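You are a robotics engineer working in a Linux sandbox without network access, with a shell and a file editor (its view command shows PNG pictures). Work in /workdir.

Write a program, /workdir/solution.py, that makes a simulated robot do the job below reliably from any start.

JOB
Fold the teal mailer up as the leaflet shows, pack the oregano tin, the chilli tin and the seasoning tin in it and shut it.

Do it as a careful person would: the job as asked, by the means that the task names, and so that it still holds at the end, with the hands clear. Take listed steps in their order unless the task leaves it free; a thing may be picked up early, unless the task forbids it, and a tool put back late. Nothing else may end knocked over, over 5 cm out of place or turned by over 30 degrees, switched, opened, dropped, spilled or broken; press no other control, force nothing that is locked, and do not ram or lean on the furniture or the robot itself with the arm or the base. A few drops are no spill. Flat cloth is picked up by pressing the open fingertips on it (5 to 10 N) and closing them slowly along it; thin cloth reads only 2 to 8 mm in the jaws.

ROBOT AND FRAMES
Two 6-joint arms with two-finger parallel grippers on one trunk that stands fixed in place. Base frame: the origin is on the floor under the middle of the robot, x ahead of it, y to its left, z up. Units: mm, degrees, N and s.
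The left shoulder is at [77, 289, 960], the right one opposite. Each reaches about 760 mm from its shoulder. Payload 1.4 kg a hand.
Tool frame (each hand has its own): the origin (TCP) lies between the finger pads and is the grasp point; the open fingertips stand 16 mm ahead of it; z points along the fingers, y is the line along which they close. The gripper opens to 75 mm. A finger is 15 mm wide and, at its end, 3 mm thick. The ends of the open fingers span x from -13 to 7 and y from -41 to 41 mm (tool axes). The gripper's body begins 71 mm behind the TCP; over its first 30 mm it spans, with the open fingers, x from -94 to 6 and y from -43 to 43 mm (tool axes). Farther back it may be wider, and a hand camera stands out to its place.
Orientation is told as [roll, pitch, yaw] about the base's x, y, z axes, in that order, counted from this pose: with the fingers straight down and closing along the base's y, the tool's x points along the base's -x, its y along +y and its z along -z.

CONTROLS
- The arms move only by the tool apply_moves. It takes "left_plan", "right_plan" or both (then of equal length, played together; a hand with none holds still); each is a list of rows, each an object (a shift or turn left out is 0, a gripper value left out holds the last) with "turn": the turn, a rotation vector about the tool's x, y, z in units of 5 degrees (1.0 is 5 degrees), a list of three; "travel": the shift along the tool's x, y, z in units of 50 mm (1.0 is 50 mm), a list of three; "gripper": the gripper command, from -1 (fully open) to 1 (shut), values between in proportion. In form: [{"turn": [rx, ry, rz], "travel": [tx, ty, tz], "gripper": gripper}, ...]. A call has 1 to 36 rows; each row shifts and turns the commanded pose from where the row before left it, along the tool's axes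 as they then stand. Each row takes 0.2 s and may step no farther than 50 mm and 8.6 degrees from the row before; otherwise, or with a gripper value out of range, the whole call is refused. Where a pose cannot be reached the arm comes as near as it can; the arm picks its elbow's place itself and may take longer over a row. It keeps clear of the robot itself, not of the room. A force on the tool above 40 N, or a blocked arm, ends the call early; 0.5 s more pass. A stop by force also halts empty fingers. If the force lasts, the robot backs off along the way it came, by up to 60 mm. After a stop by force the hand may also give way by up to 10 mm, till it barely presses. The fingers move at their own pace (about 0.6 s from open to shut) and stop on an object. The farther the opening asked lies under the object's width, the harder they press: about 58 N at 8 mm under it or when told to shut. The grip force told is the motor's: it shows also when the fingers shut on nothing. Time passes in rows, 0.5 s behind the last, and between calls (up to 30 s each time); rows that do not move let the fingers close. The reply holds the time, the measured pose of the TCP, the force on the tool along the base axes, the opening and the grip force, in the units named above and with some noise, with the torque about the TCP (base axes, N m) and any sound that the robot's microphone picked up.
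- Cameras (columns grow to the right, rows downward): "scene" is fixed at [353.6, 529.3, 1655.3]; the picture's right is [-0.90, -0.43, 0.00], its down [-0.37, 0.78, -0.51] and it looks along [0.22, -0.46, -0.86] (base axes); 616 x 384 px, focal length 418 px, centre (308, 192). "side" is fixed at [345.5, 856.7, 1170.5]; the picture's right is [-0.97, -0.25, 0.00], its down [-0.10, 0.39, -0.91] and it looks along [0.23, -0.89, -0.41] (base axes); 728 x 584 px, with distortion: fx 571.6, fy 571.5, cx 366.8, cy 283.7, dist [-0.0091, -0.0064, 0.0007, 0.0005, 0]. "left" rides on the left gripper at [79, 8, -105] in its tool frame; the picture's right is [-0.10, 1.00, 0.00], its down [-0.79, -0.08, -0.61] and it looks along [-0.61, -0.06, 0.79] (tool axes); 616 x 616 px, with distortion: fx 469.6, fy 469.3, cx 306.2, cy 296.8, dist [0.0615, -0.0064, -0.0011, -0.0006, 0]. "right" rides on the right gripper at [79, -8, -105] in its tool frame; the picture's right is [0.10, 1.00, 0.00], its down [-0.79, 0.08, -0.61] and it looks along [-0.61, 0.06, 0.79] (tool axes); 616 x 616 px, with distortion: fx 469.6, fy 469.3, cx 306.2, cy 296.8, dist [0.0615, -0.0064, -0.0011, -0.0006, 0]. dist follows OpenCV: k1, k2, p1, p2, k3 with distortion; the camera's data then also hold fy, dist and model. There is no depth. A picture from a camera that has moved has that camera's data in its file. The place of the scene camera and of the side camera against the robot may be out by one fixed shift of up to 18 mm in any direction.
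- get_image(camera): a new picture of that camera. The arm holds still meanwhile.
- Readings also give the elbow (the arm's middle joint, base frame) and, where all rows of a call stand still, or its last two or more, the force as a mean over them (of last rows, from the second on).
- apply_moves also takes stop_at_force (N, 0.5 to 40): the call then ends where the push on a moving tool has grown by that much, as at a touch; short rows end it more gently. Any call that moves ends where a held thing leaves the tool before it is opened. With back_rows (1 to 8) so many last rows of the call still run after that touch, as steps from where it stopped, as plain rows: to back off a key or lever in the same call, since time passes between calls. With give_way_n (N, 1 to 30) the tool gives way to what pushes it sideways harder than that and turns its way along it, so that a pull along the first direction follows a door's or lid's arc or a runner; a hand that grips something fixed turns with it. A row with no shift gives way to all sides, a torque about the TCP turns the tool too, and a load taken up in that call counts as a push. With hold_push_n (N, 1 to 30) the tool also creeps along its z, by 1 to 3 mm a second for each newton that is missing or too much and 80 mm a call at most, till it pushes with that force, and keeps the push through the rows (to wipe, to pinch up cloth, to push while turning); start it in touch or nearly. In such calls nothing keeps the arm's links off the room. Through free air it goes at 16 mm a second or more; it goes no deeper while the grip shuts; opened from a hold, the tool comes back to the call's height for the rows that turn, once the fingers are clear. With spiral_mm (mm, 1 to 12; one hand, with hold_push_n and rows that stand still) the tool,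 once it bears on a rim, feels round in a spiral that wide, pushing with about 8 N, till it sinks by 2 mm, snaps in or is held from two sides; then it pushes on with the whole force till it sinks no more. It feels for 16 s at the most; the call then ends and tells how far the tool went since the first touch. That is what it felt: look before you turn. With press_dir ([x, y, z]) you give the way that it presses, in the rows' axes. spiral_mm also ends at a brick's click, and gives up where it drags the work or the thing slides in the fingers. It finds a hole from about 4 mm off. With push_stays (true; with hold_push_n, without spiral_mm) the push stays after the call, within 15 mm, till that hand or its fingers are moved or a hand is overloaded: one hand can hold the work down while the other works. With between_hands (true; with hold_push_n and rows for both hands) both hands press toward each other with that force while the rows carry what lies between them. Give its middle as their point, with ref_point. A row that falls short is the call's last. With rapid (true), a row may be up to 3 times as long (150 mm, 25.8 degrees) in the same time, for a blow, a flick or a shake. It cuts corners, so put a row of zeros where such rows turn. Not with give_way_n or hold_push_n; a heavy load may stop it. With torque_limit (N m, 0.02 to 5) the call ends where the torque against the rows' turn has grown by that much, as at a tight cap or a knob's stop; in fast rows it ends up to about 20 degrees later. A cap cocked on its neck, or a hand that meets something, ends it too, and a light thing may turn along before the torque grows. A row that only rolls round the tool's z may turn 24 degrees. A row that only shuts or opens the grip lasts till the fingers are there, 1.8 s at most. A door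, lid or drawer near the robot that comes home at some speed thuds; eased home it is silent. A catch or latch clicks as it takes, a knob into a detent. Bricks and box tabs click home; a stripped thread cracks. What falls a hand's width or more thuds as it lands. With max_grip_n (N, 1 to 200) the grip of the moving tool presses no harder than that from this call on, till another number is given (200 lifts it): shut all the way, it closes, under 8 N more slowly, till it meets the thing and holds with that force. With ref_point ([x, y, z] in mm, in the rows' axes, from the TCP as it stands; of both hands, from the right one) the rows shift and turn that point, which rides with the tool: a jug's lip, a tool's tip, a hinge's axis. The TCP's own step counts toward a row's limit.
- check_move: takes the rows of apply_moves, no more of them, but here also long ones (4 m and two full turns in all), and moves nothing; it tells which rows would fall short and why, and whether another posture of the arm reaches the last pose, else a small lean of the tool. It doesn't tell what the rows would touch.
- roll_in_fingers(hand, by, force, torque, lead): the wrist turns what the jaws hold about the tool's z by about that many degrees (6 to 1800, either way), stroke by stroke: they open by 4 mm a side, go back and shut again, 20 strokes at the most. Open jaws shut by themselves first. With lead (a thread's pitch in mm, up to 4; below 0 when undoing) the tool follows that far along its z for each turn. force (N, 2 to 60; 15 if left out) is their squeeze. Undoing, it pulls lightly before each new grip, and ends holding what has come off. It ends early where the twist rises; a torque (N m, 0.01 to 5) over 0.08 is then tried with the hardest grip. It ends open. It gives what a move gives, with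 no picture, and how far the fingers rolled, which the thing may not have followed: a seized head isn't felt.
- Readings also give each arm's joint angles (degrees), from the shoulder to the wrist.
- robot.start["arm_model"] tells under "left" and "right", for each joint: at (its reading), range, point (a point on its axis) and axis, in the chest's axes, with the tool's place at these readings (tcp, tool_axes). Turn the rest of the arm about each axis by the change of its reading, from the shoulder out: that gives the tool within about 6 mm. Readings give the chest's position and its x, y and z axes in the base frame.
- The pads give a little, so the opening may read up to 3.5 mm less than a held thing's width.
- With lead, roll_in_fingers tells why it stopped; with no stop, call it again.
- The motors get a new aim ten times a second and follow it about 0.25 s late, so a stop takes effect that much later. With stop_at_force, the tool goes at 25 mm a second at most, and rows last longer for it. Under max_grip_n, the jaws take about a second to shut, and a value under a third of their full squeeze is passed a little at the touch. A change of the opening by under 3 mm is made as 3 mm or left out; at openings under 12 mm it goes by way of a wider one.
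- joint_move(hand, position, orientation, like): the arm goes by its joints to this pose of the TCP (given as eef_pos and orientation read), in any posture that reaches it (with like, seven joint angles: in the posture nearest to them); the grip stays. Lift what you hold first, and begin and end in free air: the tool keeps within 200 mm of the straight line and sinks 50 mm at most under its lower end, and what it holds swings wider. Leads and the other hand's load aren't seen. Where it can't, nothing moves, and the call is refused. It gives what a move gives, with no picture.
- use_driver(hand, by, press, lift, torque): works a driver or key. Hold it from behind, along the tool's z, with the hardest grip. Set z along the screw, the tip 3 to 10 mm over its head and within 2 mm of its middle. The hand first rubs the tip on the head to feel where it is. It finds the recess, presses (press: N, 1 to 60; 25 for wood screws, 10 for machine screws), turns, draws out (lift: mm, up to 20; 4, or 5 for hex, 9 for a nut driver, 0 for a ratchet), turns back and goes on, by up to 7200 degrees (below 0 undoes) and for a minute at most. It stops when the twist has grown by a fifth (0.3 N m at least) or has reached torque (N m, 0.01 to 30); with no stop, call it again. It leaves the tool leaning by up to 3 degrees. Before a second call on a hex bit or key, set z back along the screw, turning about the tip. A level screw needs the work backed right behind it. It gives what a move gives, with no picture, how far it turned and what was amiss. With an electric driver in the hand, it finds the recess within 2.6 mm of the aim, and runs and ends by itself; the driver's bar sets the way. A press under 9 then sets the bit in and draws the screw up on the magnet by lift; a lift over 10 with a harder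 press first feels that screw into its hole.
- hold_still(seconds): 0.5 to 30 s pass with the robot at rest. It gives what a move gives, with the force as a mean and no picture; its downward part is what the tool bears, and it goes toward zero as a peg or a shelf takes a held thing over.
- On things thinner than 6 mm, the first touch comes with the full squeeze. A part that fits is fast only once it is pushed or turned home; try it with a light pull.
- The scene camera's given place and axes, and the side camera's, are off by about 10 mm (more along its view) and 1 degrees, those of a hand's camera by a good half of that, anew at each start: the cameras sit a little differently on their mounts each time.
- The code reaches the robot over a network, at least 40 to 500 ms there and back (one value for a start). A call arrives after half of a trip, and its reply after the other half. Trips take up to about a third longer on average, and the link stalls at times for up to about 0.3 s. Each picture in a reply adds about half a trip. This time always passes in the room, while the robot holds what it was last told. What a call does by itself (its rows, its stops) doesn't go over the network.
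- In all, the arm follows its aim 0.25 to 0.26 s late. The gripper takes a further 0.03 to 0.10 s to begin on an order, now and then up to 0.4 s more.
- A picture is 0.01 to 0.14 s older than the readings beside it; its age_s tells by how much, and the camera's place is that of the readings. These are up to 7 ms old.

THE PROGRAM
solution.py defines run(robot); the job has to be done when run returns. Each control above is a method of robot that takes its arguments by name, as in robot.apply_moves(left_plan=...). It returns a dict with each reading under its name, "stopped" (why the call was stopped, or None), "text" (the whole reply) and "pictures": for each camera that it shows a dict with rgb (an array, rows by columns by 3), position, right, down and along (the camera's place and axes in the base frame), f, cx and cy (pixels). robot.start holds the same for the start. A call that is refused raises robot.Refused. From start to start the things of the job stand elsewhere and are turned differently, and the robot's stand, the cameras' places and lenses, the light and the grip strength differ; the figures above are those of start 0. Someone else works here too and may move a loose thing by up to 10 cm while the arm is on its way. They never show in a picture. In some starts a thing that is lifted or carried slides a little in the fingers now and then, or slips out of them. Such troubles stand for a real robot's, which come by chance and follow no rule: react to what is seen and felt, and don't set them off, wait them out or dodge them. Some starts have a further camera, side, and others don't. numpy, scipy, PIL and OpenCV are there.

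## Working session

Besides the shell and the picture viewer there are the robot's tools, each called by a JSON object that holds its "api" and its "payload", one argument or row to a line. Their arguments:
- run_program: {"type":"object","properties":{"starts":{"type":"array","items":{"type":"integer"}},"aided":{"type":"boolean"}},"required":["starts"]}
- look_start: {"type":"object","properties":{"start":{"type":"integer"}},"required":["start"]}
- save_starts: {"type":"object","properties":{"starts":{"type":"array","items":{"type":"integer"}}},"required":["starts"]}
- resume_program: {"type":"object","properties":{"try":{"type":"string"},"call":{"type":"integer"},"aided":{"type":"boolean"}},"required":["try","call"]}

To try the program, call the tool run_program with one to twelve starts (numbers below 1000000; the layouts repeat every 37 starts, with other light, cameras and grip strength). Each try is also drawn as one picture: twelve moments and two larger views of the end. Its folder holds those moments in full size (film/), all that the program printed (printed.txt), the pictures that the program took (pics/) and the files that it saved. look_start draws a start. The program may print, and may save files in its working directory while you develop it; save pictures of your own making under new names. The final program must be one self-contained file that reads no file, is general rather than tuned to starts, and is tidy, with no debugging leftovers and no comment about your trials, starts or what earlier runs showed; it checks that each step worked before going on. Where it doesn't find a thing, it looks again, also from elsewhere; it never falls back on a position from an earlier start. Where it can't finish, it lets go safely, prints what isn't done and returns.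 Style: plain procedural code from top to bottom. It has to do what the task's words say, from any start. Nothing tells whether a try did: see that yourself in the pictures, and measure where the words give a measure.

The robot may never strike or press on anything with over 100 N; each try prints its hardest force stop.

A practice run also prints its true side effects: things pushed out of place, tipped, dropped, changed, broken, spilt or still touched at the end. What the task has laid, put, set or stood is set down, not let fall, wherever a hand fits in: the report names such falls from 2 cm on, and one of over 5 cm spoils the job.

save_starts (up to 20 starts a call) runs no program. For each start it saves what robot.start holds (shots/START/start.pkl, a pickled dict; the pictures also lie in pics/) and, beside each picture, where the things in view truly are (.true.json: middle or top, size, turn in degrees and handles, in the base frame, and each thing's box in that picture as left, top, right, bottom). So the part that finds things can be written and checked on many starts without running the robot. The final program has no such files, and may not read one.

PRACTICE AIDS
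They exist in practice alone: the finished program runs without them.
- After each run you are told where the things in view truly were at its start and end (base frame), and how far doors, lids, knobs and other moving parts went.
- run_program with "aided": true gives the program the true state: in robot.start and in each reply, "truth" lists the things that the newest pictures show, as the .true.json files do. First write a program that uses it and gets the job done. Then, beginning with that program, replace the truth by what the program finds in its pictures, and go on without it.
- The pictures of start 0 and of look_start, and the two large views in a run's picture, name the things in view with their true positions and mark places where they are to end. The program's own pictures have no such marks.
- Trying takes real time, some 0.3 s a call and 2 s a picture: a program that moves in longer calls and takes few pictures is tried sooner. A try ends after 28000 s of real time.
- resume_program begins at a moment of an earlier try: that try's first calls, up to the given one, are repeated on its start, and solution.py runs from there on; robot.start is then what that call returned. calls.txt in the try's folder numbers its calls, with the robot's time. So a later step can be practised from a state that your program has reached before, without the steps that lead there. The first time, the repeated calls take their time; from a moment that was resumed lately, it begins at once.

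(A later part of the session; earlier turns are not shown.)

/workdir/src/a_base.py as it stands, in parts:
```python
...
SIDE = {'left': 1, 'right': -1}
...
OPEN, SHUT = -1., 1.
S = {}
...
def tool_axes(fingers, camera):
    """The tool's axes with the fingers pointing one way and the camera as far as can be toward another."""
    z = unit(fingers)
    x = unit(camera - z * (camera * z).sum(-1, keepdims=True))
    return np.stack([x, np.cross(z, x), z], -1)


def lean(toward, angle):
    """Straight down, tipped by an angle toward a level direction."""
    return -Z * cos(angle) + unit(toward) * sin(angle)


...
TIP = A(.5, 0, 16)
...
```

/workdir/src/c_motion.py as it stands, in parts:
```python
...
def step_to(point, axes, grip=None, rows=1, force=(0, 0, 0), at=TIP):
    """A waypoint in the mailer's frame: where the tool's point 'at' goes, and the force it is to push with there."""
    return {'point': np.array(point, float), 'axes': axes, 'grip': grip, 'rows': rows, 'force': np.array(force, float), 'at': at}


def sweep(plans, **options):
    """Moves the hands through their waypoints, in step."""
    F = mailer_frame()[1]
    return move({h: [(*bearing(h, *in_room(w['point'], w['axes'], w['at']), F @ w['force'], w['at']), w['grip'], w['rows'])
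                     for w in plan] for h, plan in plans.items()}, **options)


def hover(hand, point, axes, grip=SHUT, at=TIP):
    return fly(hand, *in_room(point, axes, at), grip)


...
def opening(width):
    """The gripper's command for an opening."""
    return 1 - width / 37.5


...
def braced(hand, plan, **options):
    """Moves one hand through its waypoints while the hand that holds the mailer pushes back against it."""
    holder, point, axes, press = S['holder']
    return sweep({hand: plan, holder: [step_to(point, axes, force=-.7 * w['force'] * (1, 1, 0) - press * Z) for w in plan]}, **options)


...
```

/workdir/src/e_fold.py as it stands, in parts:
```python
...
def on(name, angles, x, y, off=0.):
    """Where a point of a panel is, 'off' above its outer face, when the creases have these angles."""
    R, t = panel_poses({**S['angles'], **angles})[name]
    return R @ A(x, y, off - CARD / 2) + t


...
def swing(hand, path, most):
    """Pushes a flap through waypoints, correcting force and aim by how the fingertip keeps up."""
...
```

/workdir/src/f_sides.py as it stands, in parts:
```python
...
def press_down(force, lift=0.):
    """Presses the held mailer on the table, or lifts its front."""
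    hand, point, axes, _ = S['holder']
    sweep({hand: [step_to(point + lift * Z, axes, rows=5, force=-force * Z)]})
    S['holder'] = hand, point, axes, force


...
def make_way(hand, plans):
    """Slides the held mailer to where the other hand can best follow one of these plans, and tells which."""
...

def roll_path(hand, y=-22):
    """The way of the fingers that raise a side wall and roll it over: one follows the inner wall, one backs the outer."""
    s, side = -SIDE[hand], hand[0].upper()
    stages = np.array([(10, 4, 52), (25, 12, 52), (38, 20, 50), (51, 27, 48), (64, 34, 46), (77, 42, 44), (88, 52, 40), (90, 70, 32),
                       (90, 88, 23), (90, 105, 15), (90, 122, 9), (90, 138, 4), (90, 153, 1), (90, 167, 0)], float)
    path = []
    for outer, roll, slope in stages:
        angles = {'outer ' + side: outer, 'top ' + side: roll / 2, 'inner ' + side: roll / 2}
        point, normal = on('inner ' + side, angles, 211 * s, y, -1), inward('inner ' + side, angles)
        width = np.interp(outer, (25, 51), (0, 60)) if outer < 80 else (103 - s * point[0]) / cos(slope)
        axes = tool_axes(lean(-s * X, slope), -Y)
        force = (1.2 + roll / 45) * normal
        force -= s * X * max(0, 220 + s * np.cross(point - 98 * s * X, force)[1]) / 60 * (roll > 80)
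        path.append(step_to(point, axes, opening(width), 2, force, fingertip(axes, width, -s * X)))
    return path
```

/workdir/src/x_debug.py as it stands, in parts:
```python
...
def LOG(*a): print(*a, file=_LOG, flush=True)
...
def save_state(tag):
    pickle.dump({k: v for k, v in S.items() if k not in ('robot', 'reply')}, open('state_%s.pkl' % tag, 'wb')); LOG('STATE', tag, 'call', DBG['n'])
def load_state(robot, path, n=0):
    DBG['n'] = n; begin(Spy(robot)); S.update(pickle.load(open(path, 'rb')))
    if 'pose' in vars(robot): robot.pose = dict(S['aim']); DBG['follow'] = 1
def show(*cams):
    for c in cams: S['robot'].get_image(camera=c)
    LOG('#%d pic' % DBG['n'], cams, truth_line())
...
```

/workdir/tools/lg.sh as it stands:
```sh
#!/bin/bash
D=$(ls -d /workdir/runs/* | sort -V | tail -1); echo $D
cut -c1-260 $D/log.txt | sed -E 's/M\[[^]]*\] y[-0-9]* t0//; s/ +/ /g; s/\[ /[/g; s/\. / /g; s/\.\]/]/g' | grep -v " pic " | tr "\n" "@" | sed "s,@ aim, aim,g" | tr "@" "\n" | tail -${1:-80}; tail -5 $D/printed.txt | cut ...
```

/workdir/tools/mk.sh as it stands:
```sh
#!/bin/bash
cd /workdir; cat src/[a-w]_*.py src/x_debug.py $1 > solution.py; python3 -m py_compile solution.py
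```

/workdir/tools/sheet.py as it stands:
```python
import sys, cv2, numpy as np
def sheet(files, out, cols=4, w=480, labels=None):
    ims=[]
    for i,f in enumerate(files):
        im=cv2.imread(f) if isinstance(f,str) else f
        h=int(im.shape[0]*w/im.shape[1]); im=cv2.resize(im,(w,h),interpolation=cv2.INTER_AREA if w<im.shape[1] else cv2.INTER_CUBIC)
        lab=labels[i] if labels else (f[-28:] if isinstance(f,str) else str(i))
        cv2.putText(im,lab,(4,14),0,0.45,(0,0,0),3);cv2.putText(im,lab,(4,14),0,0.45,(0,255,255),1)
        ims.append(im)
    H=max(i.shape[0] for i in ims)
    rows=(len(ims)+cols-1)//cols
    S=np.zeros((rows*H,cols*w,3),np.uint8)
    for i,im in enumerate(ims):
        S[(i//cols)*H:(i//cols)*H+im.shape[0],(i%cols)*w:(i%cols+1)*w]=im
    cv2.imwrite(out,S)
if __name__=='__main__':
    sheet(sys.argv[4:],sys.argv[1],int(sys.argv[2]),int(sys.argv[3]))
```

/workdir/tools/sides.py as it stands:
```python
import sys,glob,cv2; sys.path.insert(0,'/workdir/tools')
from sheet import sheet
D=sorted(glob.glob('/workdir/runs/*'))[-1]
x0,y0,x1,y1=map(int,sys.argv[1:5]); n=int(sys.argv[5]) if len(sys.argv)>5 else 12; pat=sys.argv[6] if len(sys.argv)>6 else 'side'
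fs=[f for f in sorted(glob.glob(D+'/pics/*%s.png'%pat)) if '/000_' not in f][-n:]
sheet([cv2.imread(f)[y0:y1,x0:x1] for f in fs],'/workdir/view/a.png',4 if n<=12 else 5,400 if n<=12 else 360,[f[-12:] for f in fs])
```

View /workdir/view/a.png

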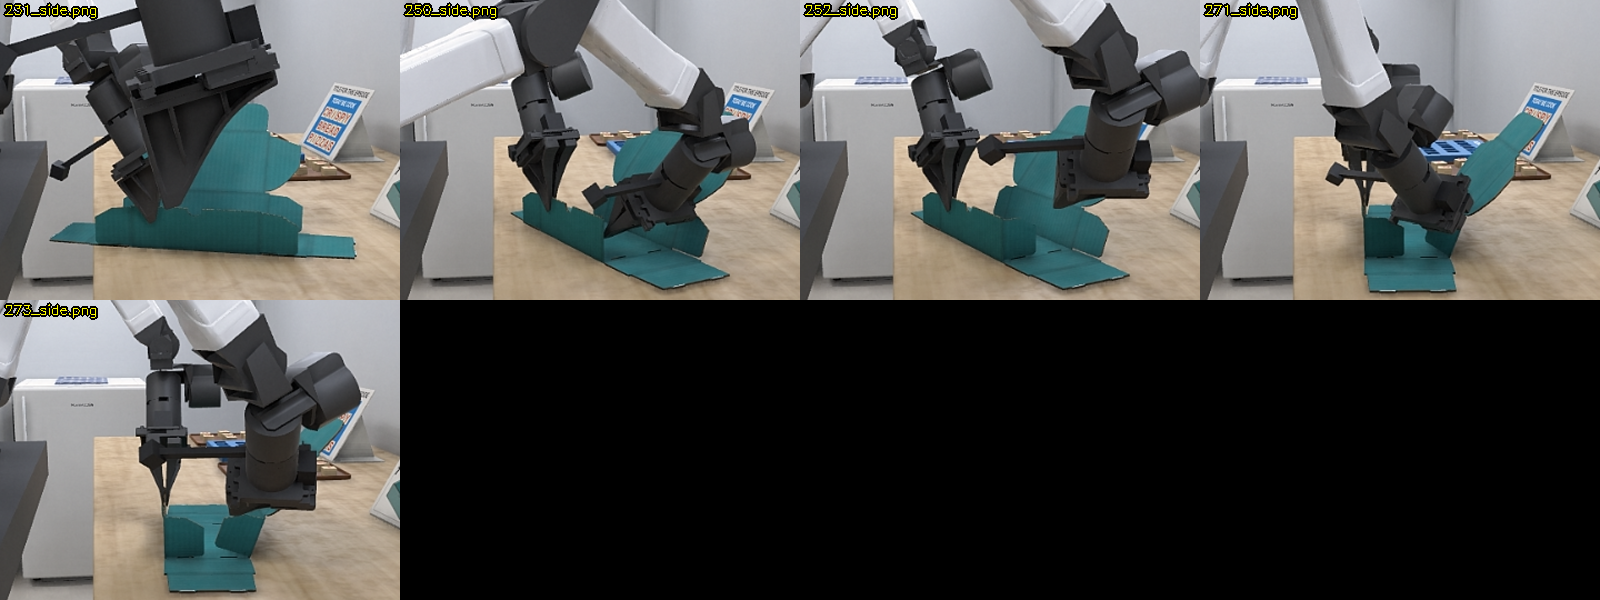

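```bash
cd /workdir
cat >> src/f_sides.py <<'E'


def roll_side(hand):
    """Goes under the side wall while the other hand lifts the mailer, rolls it over the ears and squeezes its tabs home."""
    s, path = -SIDE[hand], roll_path(hand)
    under = [step_to((x * s, -26, z), path[0]['axes'], SHUT, rows) for x, z, rows in ((262, 70, 1), (258, 8, 1), (216, 6, 4))]
    make_way(hand, [under + path])
    hover(hand, under[0]['point'], under[0]['axes'])
    press_down(0, 34)
    sweep({hand: under}); show('side')
    press_down(12); show('side'); save_state('r')
    swing(hand, path[:7], 7); show('side')
    swing(hand, path[7:10], 7); show('side')
    swing(hand, path[10:], 7); show('side'); save_state('s')
    axes = path[-1]['axes']
    braced(hand, [step_to((95 * s, -22, 24), axes, SHUT, 8)]); show('side'); LOG(S['reply']['text'][-400:])
    braced(hand, [step_to((95 * s, -22, 24), axes, opening(40), 4)]); show('side')
    braced(hand, [step_to((95 * s, -22, 110), axes)]); show('side', hand)
E
cat > exp/e20.py <<'E'


def run(robot):
    load_state(robot, '/workdir/runs/037_start12/state_b.pkl', 227)
    S['angles'].update({'front ear R': 91, 'back ear R': 83})
    roll_side('right')
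E
tools/mk.sh exp/e20.py; python3 tools/mock.py 12; grep make_way /tmp/mock/log.txt
```

```text
sim time 25.9 calls 32
make_way right 0 [ 400.  140. -102.] 13.8
```

{"api": "resume_program", "payload": {
  "try": "runs/037_start12",
  "call": 227,
  "aided": true
}}

```text
start 12: the program ran to its end; ended at 498 s after 32 calls; force stops 0; side effects: gift front is still touched; gift right inner is still touched; picture: runs/038_start12/film.png
truly, at the start (base frame, mm): teal mailer middle [379.0, 58.0, 741.0], turned -66.0 degrees; oregano tin middle [316.0, -319.0, 753.0], turned -66.0 degrees; teal mailer inside top [383.0, 60.0, 743.0], turned -66.0 degrees; chilli tin middle [390.0, -296.0, 753.0], turned -83.0 degrees; seasoning tin middle [465.0, -273.0, 753.0], turned -69.0 degrees; teal mailer front wall middle [297.0, 21.0, 741.0], turned to 0.0 degrees (shut 90.0, open 0.0); teal mailer left front ear middle [248.0, 132.0, 741.0], turned to -0.0 degrees (shut 90.0, open 0.0); teal mailer left outer wall middle [326.0, 177.0, 741.0], turned to -0.0 degrees (shut 90.0, open 0.0); teal mailer right front ear middle [348.0, -89.0, 741.0], turned to -0.0 degrees (shut 90.0, open 0.0); teal mailer left wall top middle [312.0, 209.0, 741.0], turned to 0.0 degrees (shut 90.0, open 0.0); narrow packing tray middle [390.0, -296.0, 745.0], turned -73.0 degrees; teal mailer right outer wall middle [433.0, -60.0, 741.0], turned to -0.0 degrees (shut 90.0, open 0.0); teal mailer back wall middle [462.0, 96.0, 741.0], turned to -0.0 degrees (shut 90.0, open 0.0); teal mailer left inner wall middle [297.0, 240.0, 741.0], turned to 0.0 degrees (shut 90.0, open 0.0); teal mailer left back ear middle [411.0, 206.0, 741.0], turned to 0.0 degrees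 (shut 90.0, open 0.0); teal mailer right wall top middle [447.0, -92.0, 741.0], turned to 0.0 degrees (shut 90.0, open 0.0)
truly, at the end (base frame, mm): teal mailer middle [411.0, 138.0, 742.0], turned -102.0 degrees; oregano tin middle [316.0, -319.0, 753.0], turned -66.0 degrees; teal mailer inside top [415.0, 137.0, 743.0], turned -102.0 degrees; chilli tin middle [390.0, -296.0, 753.0], turned -83.0 degrees; seasoning tin middle [465.0, -273.0, 753.0], turned -69.0 degrees; teal mailer right inner wall middle [390.0, 35.0, 813.0], turned to 68.6 degrees (shut 90.0, open 0.0); teal mailer right wall top middle [384.0, 7.0, 798.0], turned to 30.9 degrees (shut 90.0, open 0.0); teal mailer left front ear middle [376.0, 269.0, 772.0], turned to -5.9 degrees (shut 90.0, open 0.0); teal mailer right front ear middle [360.0, 52.0, 771.0], turned to 91.5 degrees (shut 90.0, open 0.0); teal mailer front wall middle [354.0, 150.0, 773.0], turned to 90.5 degrees (shut 90.0, open 0.0); teal mailer right outer wall middle [388.0, 24.0, 768.0], turned to 56.7 degrees (shut 90.0, open 0.0); teal mailer right back ear middle [433.0, 33.0, 778.0], turned to 82.6 degrees (shut 90.0, open 0.0); teal mailer left outer wall middle [438.0, 265.0, 742.0], turned to 0.1 degrees (shut 90.0, open 0.0); teal mailer left wall top middle [445.0, 299.0, 742.0], turned to -0.0 degrees (shut 90.0, open 0.0); teal mailer right lid wing middle [499.0, 6.0, 848.0], turned to -0.0 degrees (shut 90.0, open 0.0); teal mailer left back ear middle [507.0, 241.0, 769.0], turned to -9.8 degrees (shut 90.0, open 0.0)
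truly, parts that move: teal mailer front wall turns from 90 (shut) to 0 (open) degrees: 0 at the start, 0 to 90.5 on the way, 90.5 at the end; teal mailer left front ear turns from 90 (shut) to 0 (open) degrees: -0 at the start, -6 to -0 on the way, -5.9 at the end; teal mailer left outer wall turns from 90 (shut) to 0 (open) degrees: -0 at the start, -0 to 0.2 on the way, 0.1 at the end; teal mailer right front ear turns from 90 (shut) to 0 (open) degrees: -0 at the start, -6 to 155.1 on the way, 91.5 at the end; teal mailer left wall top turns from 90 (shut) to 0 (open) degrees: 0 at the start, 0 to 0 on the way, -0 at the end; teal mailer right outer wall turns from 90 (shut) to 0 (open) degrees: -0 at the start, -0 to 90.5 on the way, 56.7 at the end; teal mailer back wall turns from 90 (shut) to 0 (open) degrees: -0 at the start, -0 to 79.1 on the way, 72.9 at the end; teal mailer left inner wall turns from 90 (shut) to 0 (open) degrees: 0 at the start, 0 to 0 on the way, -0 at the end
```

```bash
cd /workdir; tools/lg.sh 70 | sed -E 's/[fb]eL[~=]-[0-9]+//g; s/lid[=~]-2[01]//; s/L\[[^]]*\] F\[[^]]*\] w[0-9] R/R/; s/ F\[[^]]*\]//; s/aim \[[^]]*\]//; s/ +/ /g';  python3 tools/sides.py 220 100 500 330 8
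```

```text
/workdir/runs/038_start12
make_way right 0 [400 140 -102] 13.8
#228 t460 L[-61.9 -57.8 43.5] w3 | M[415 135 743] y-96 t1 beR=83 feR=92 front=88 
#229 t461 L[-68.4 -48.8 46.6] w3 | M[416 134 745] y-103 t3 beR=82 feR=91 front=86 
#230 t463 R[260.9 -27.5 66 ] w0 | M[416 134 745] y-103 t3 back=70 beR~82 feR=91 front=86 
#231 t465 L[-63 -58.4 71.8] w3 | M[413 135 758] y-103 t14 back=70 beR~82 feR=91 front=75 
#232 t467 R[218.4 -27.8 4.2] w0 | M[413 136 757] y-103 t14 back~70 beR=82 feR=91 front=75 
#234 t469 L[-64.4 -62.8 38.6] w3 | back=71 beR~82 feR=91 front=90 inR=3 outR=6 topR=3 
STATE r call 235
#236 t471 R[215.3 -26.8 15.2] w0 | back=71 beR=82 feR=91 front=90 inR=6 outR=7 topR=6 f 1.3 lag 7.5 [-5.8 5.1 6.3]
#237 t472 R[193 -20.8 54.2] w0 | back=71 beR=82 feR=91 front=90 inR=11 outR=21 topR=12 f 2.4 lag -1.3 [3.8 -0.5 1.3]
#238 t474 R[184 -19.8 68.6] w30 | back=71 beR=82 feR=91 front=90 inR=7 outR=40 topR=8 f 2.3 lag -2.1 [2.6 -1.3 0.2]
#239 t475 R[169.7 -19.1 75.7] w60 | back=71 beR=82 feR=91 front=90 inR=7 outR=56 topR=8 f 2.1 lag -2.3 [2.2 -2 -0.5]
#240 t476 R[142.6 -19.8 85.9] w60 | back~71 beR=82 feR=91 front=90 inR=7 outR=71 topR=7 f 1.8 lag -1.6 [1.7 -1.5 -0.4]
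#241 t478 R[114.2 -20.7 84.5] w60 | back~71 beR=88 feR=91 front=90 inR=6 outR=87 topR=7 f 1.7 lag -1.8 [0.7 -1 2.4]
#242 t479 R[91.7 -22 77.1] w48 | back~71 beR=93 feR=91 front=90 inR=13 outR=90 topR=25 f 1.6 lag -2.0 [-5.7 -0.3 7.4]
#244 t480 R[83.5 -21.9 66.2] w57 | back=71 beR=98 feR=92 front=90 inR=13 outR=90 topR=51 f 2.8 lag -3.7 [-3 -0.6 5 ]
#245 t482 R[81.3 -22.3 60.4] w57 | back=71 beR=100 feR=92 front=90 inR=22 outR=90 topR=59 f 2.7 lag -0.3 [-3.1 0.1 1.5]
#246 t483 R[77.2 -22.1 56.5] w54 | back=71 beR=99 feR=92 front=90 inR=40 outR=90 topR=54 f 2.8 lag 3.8 [0.7 0.2 -4.2]
#248 t485 R[75.7 -21.8 47.2] w49 | back=71 beR=96 feR=92 front=90 inR=69 outR=90 topR=43 f 3.4 lag 4.0 [4 0.1 -5.1]
#249 t486 R[76.4 -20.8 43.3] w42 | back=71 beR=94 feR=92 front=90 inR=82 outR=90 topR=38 f 3.7 lag 7.7 [6.3 -0.7 -9.5]
#250 t488 R[79.1 -21.6 41.9] w34 | back=71 beR=92 feR=92 front=90 inR=99 outR=90 topR=30 f 3.8 lag 12.2 [7.6 0.3 -14.8]
#251 t489 R[81.7 -21.5 41.4] w29 | back=72 beR=89 feR=92 front=90 inR=110 outR=90 topR=24 f 3.7 lag 13.8 [9.2 0.6 -18.7]
STATE s call 252
#253 t492 R[82.5 -21.5 42.2] w28 | back=72 beR=89 feR=92 front=90 inR=112 outR=90 topR=24 
0.41, -0.07, 0.13]
right_width: 28.4
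right_grasp_force: 41.2
right_joint angles: [44.4, 54.3, 0.0, 65.4, 54.0, 86.5, 55.2]
right_elbow: [228.0, -135.9, 1114.0]
left joints allow a turn about the tool's z of: [10.0, -230.0]
right joints allow a turn about the tool's z of: [60.0, -180.0]
chest position: [-0.1, -0.1, 960.1]
chest axes: [[1.0, 0.0, 0.0003], [0.0, 1.0, 0.0001], [-0.0003, -0.0001, 1.0]]
#255 t495 R[80.6 -20.2 45.9] w40 | back=73 beR=89 feR=92 front=90 inR=94 outR=88 topR=31 right hand out of reach, approached as far as the arm can: row 1 (row 1: the
#257 t497 R[109 -26.5 80.3] w40 | back~73 beR=83 feR=92 front=90 inR=69 outR=57 topR=31 
```

View /workdir/view/a.png

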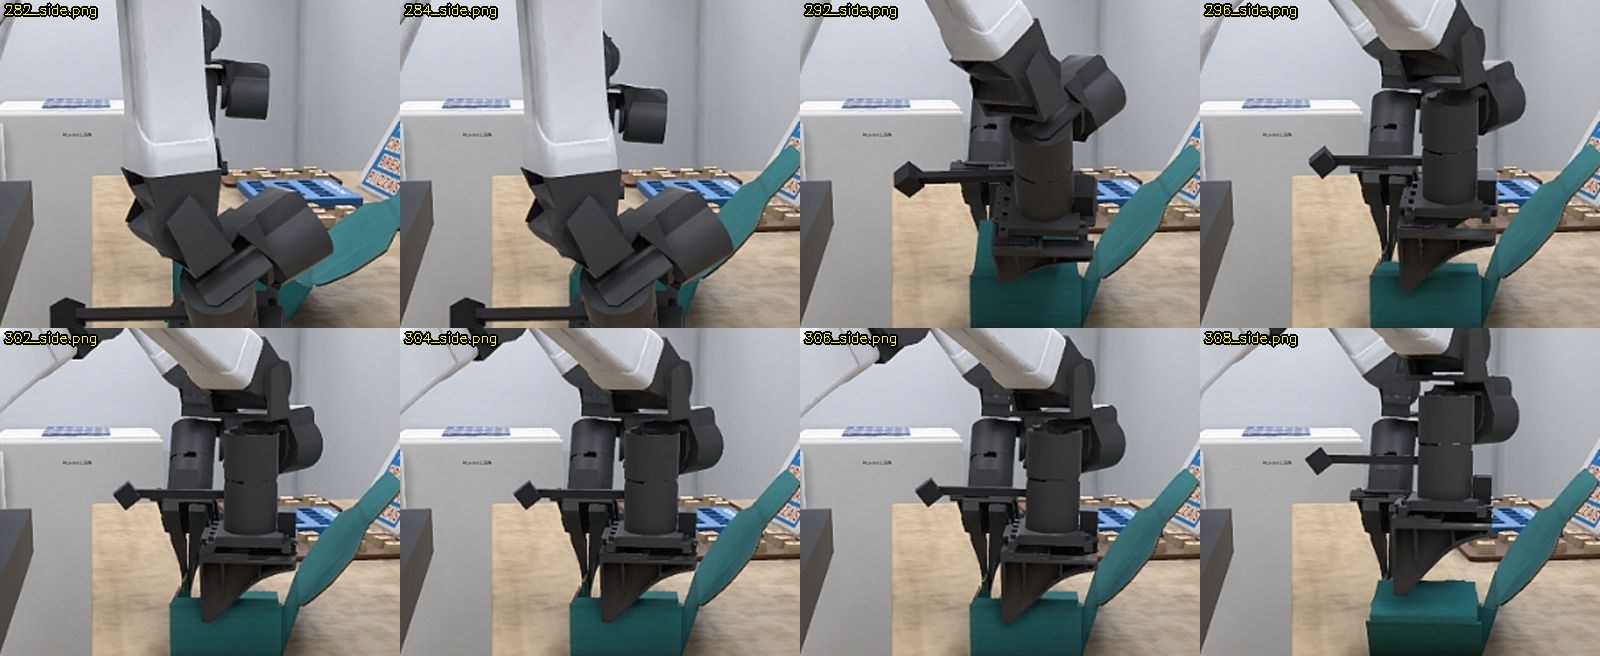

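```bash
cd /workdir
python3 - <<'E'
s=open('/workdir/src/f_sides.py').read()
i=s.index('def roll_side')
s=s[:i]+'''def lift_side(hand):
    """Goes under the side wall while the other hand lifts the mailer, and bends it up far enough to stay off the table."""
    s, path = -SIDE[hand], roll_path(hand)[:3]
    under = [step_to((x * s, -26, z), path[0]['axes'], SHUT, rows) for x, z, rows in ((262, 70, 1), (258, 8, 1), (216, 6, 4))]
    make_way(hand, [under + path])
    hover(hand, under[0]['point'], under[0]['axes'])
    press_down(0, 34)
    sweep({hand: under})
    press_down(12)
    bend_side(hand)


def bend_side(hand):
    s, path = -SIDE[hand], roll_path(hand, shut=True)[:5]
    swing(hand, path, 6)
    braced(hand, [step_to(w['point'], w['axes'], rows=2) for w in path[:0:-1]] + [step_to((255 * s, -22, 60), path[0]['axes'])])


def right_back_wall(hand):
    """Swings the back wall upright by pushing on a wing of the lid from behind."""
    s, name, start = -SIDE[hand], 'wing ' + hand[0].upper(), S['angles']['back']
    axes = tool_axes(lean(-s * X, 50), -Y)
    w = lambda back, x=124: step_to(on(name, {'back': back}, x * s, 195, -2), axes, SHUT, 2, at=TIP + 5 * X)
    hover(hand, w(start - 14, 175)['point'], axes)
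    braced(hand, [w(back) for back in (start - 14, start, 90, 97, 104)]); show('side')
    braced(hand, [w(back) for back in (97, 90, 80, 70)] + [w(70, 180)])


def roll_side(hand):
    """Rolls the raised side wall over the ears and squeezes its tabs home."""
    s, path = -SIDE[hand], roll_path(hand)[1:]
    hover(hand, (255 * s, -22, 70), path[0]['axes'])
    braced(hand, [step_to((245 * s, -22, 40), path[0]['axes']), step_to((200 * s, -22, 40), path[0]['axes'], rows=3)])
    swing(hand, path[:6], 7); show('side')
    swing(hand, path[6:9], 7); show('side')
    swing(hand, path[9:], 7); show('side'); save_state('s')
    axes = path[-1]['axes']
    braced(hand, [step_to((95 * s, -22, 24), axes, SHUT, 8)]); show('side'); LOG([l for l in S['reply']['text'].split('\\n') if 'sound' in l or 'click' in l])
    braced(hand, [step_to((95 * s, -22, 24), axes, opening(40), 4)]); show('side')
    braced(hand, [step_to((100 * s, -22, 110), tool_axes(lean(-s * X, 10), -Y))]); show('side', hand)
'''
s=s.replace("def roll_path(hand, y=-22):","def roll_path(hand, y=-22, shut=False):").replace("width = np.interp(outer, (25, 51), (0, 60)) if outer < 80","width = np.interp(outer, (38, 64), (0, 0 if shut else 60)) if outer < 80")
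open('/workdir/src/f_sides.py','w').write(s)
E
cat > exp/e21.py <<'E'


def run(robot):
    load_state(robot, '/workdir/runs/038_start12/state_r.pkl', 235)
    bend_side('right'); show('side'); save_state('a')
    right_back_wall('right'); show('side'); save_state('b')
    roll_side('right'); save_state('c')
E
tools/mk.sh exp/e21.py; python3 tools/mock.py 12; grep make_way /tmp/mock/log.txt
```

```text
sim time 33.49999999999998 calls 37
```

```bash
cd /workdir && ls && wc -l src/*.py && cat exp/e21.py
```

```text
__pycache__
an
exp
pics
runs
shots
solution.py
src
start0
tools
view
  170 src/a_base.py
  248 src/b_vision.py
  276 src/c_motion.py
  115 src/d_place.py
  117 src/e_fold.py
  153 src/f_sides.py
   87 src/x_debug.py
 1166 total


def run(robot):
    load_state(robot, '/workdir/runs/038_start12/state_r.pkl', 235)
    bend_side('right'); show('side'); save_state('a')
    right_back_wall('right'); show('side'); save_state('b')
    roll_side('right'); save_state('c')
```

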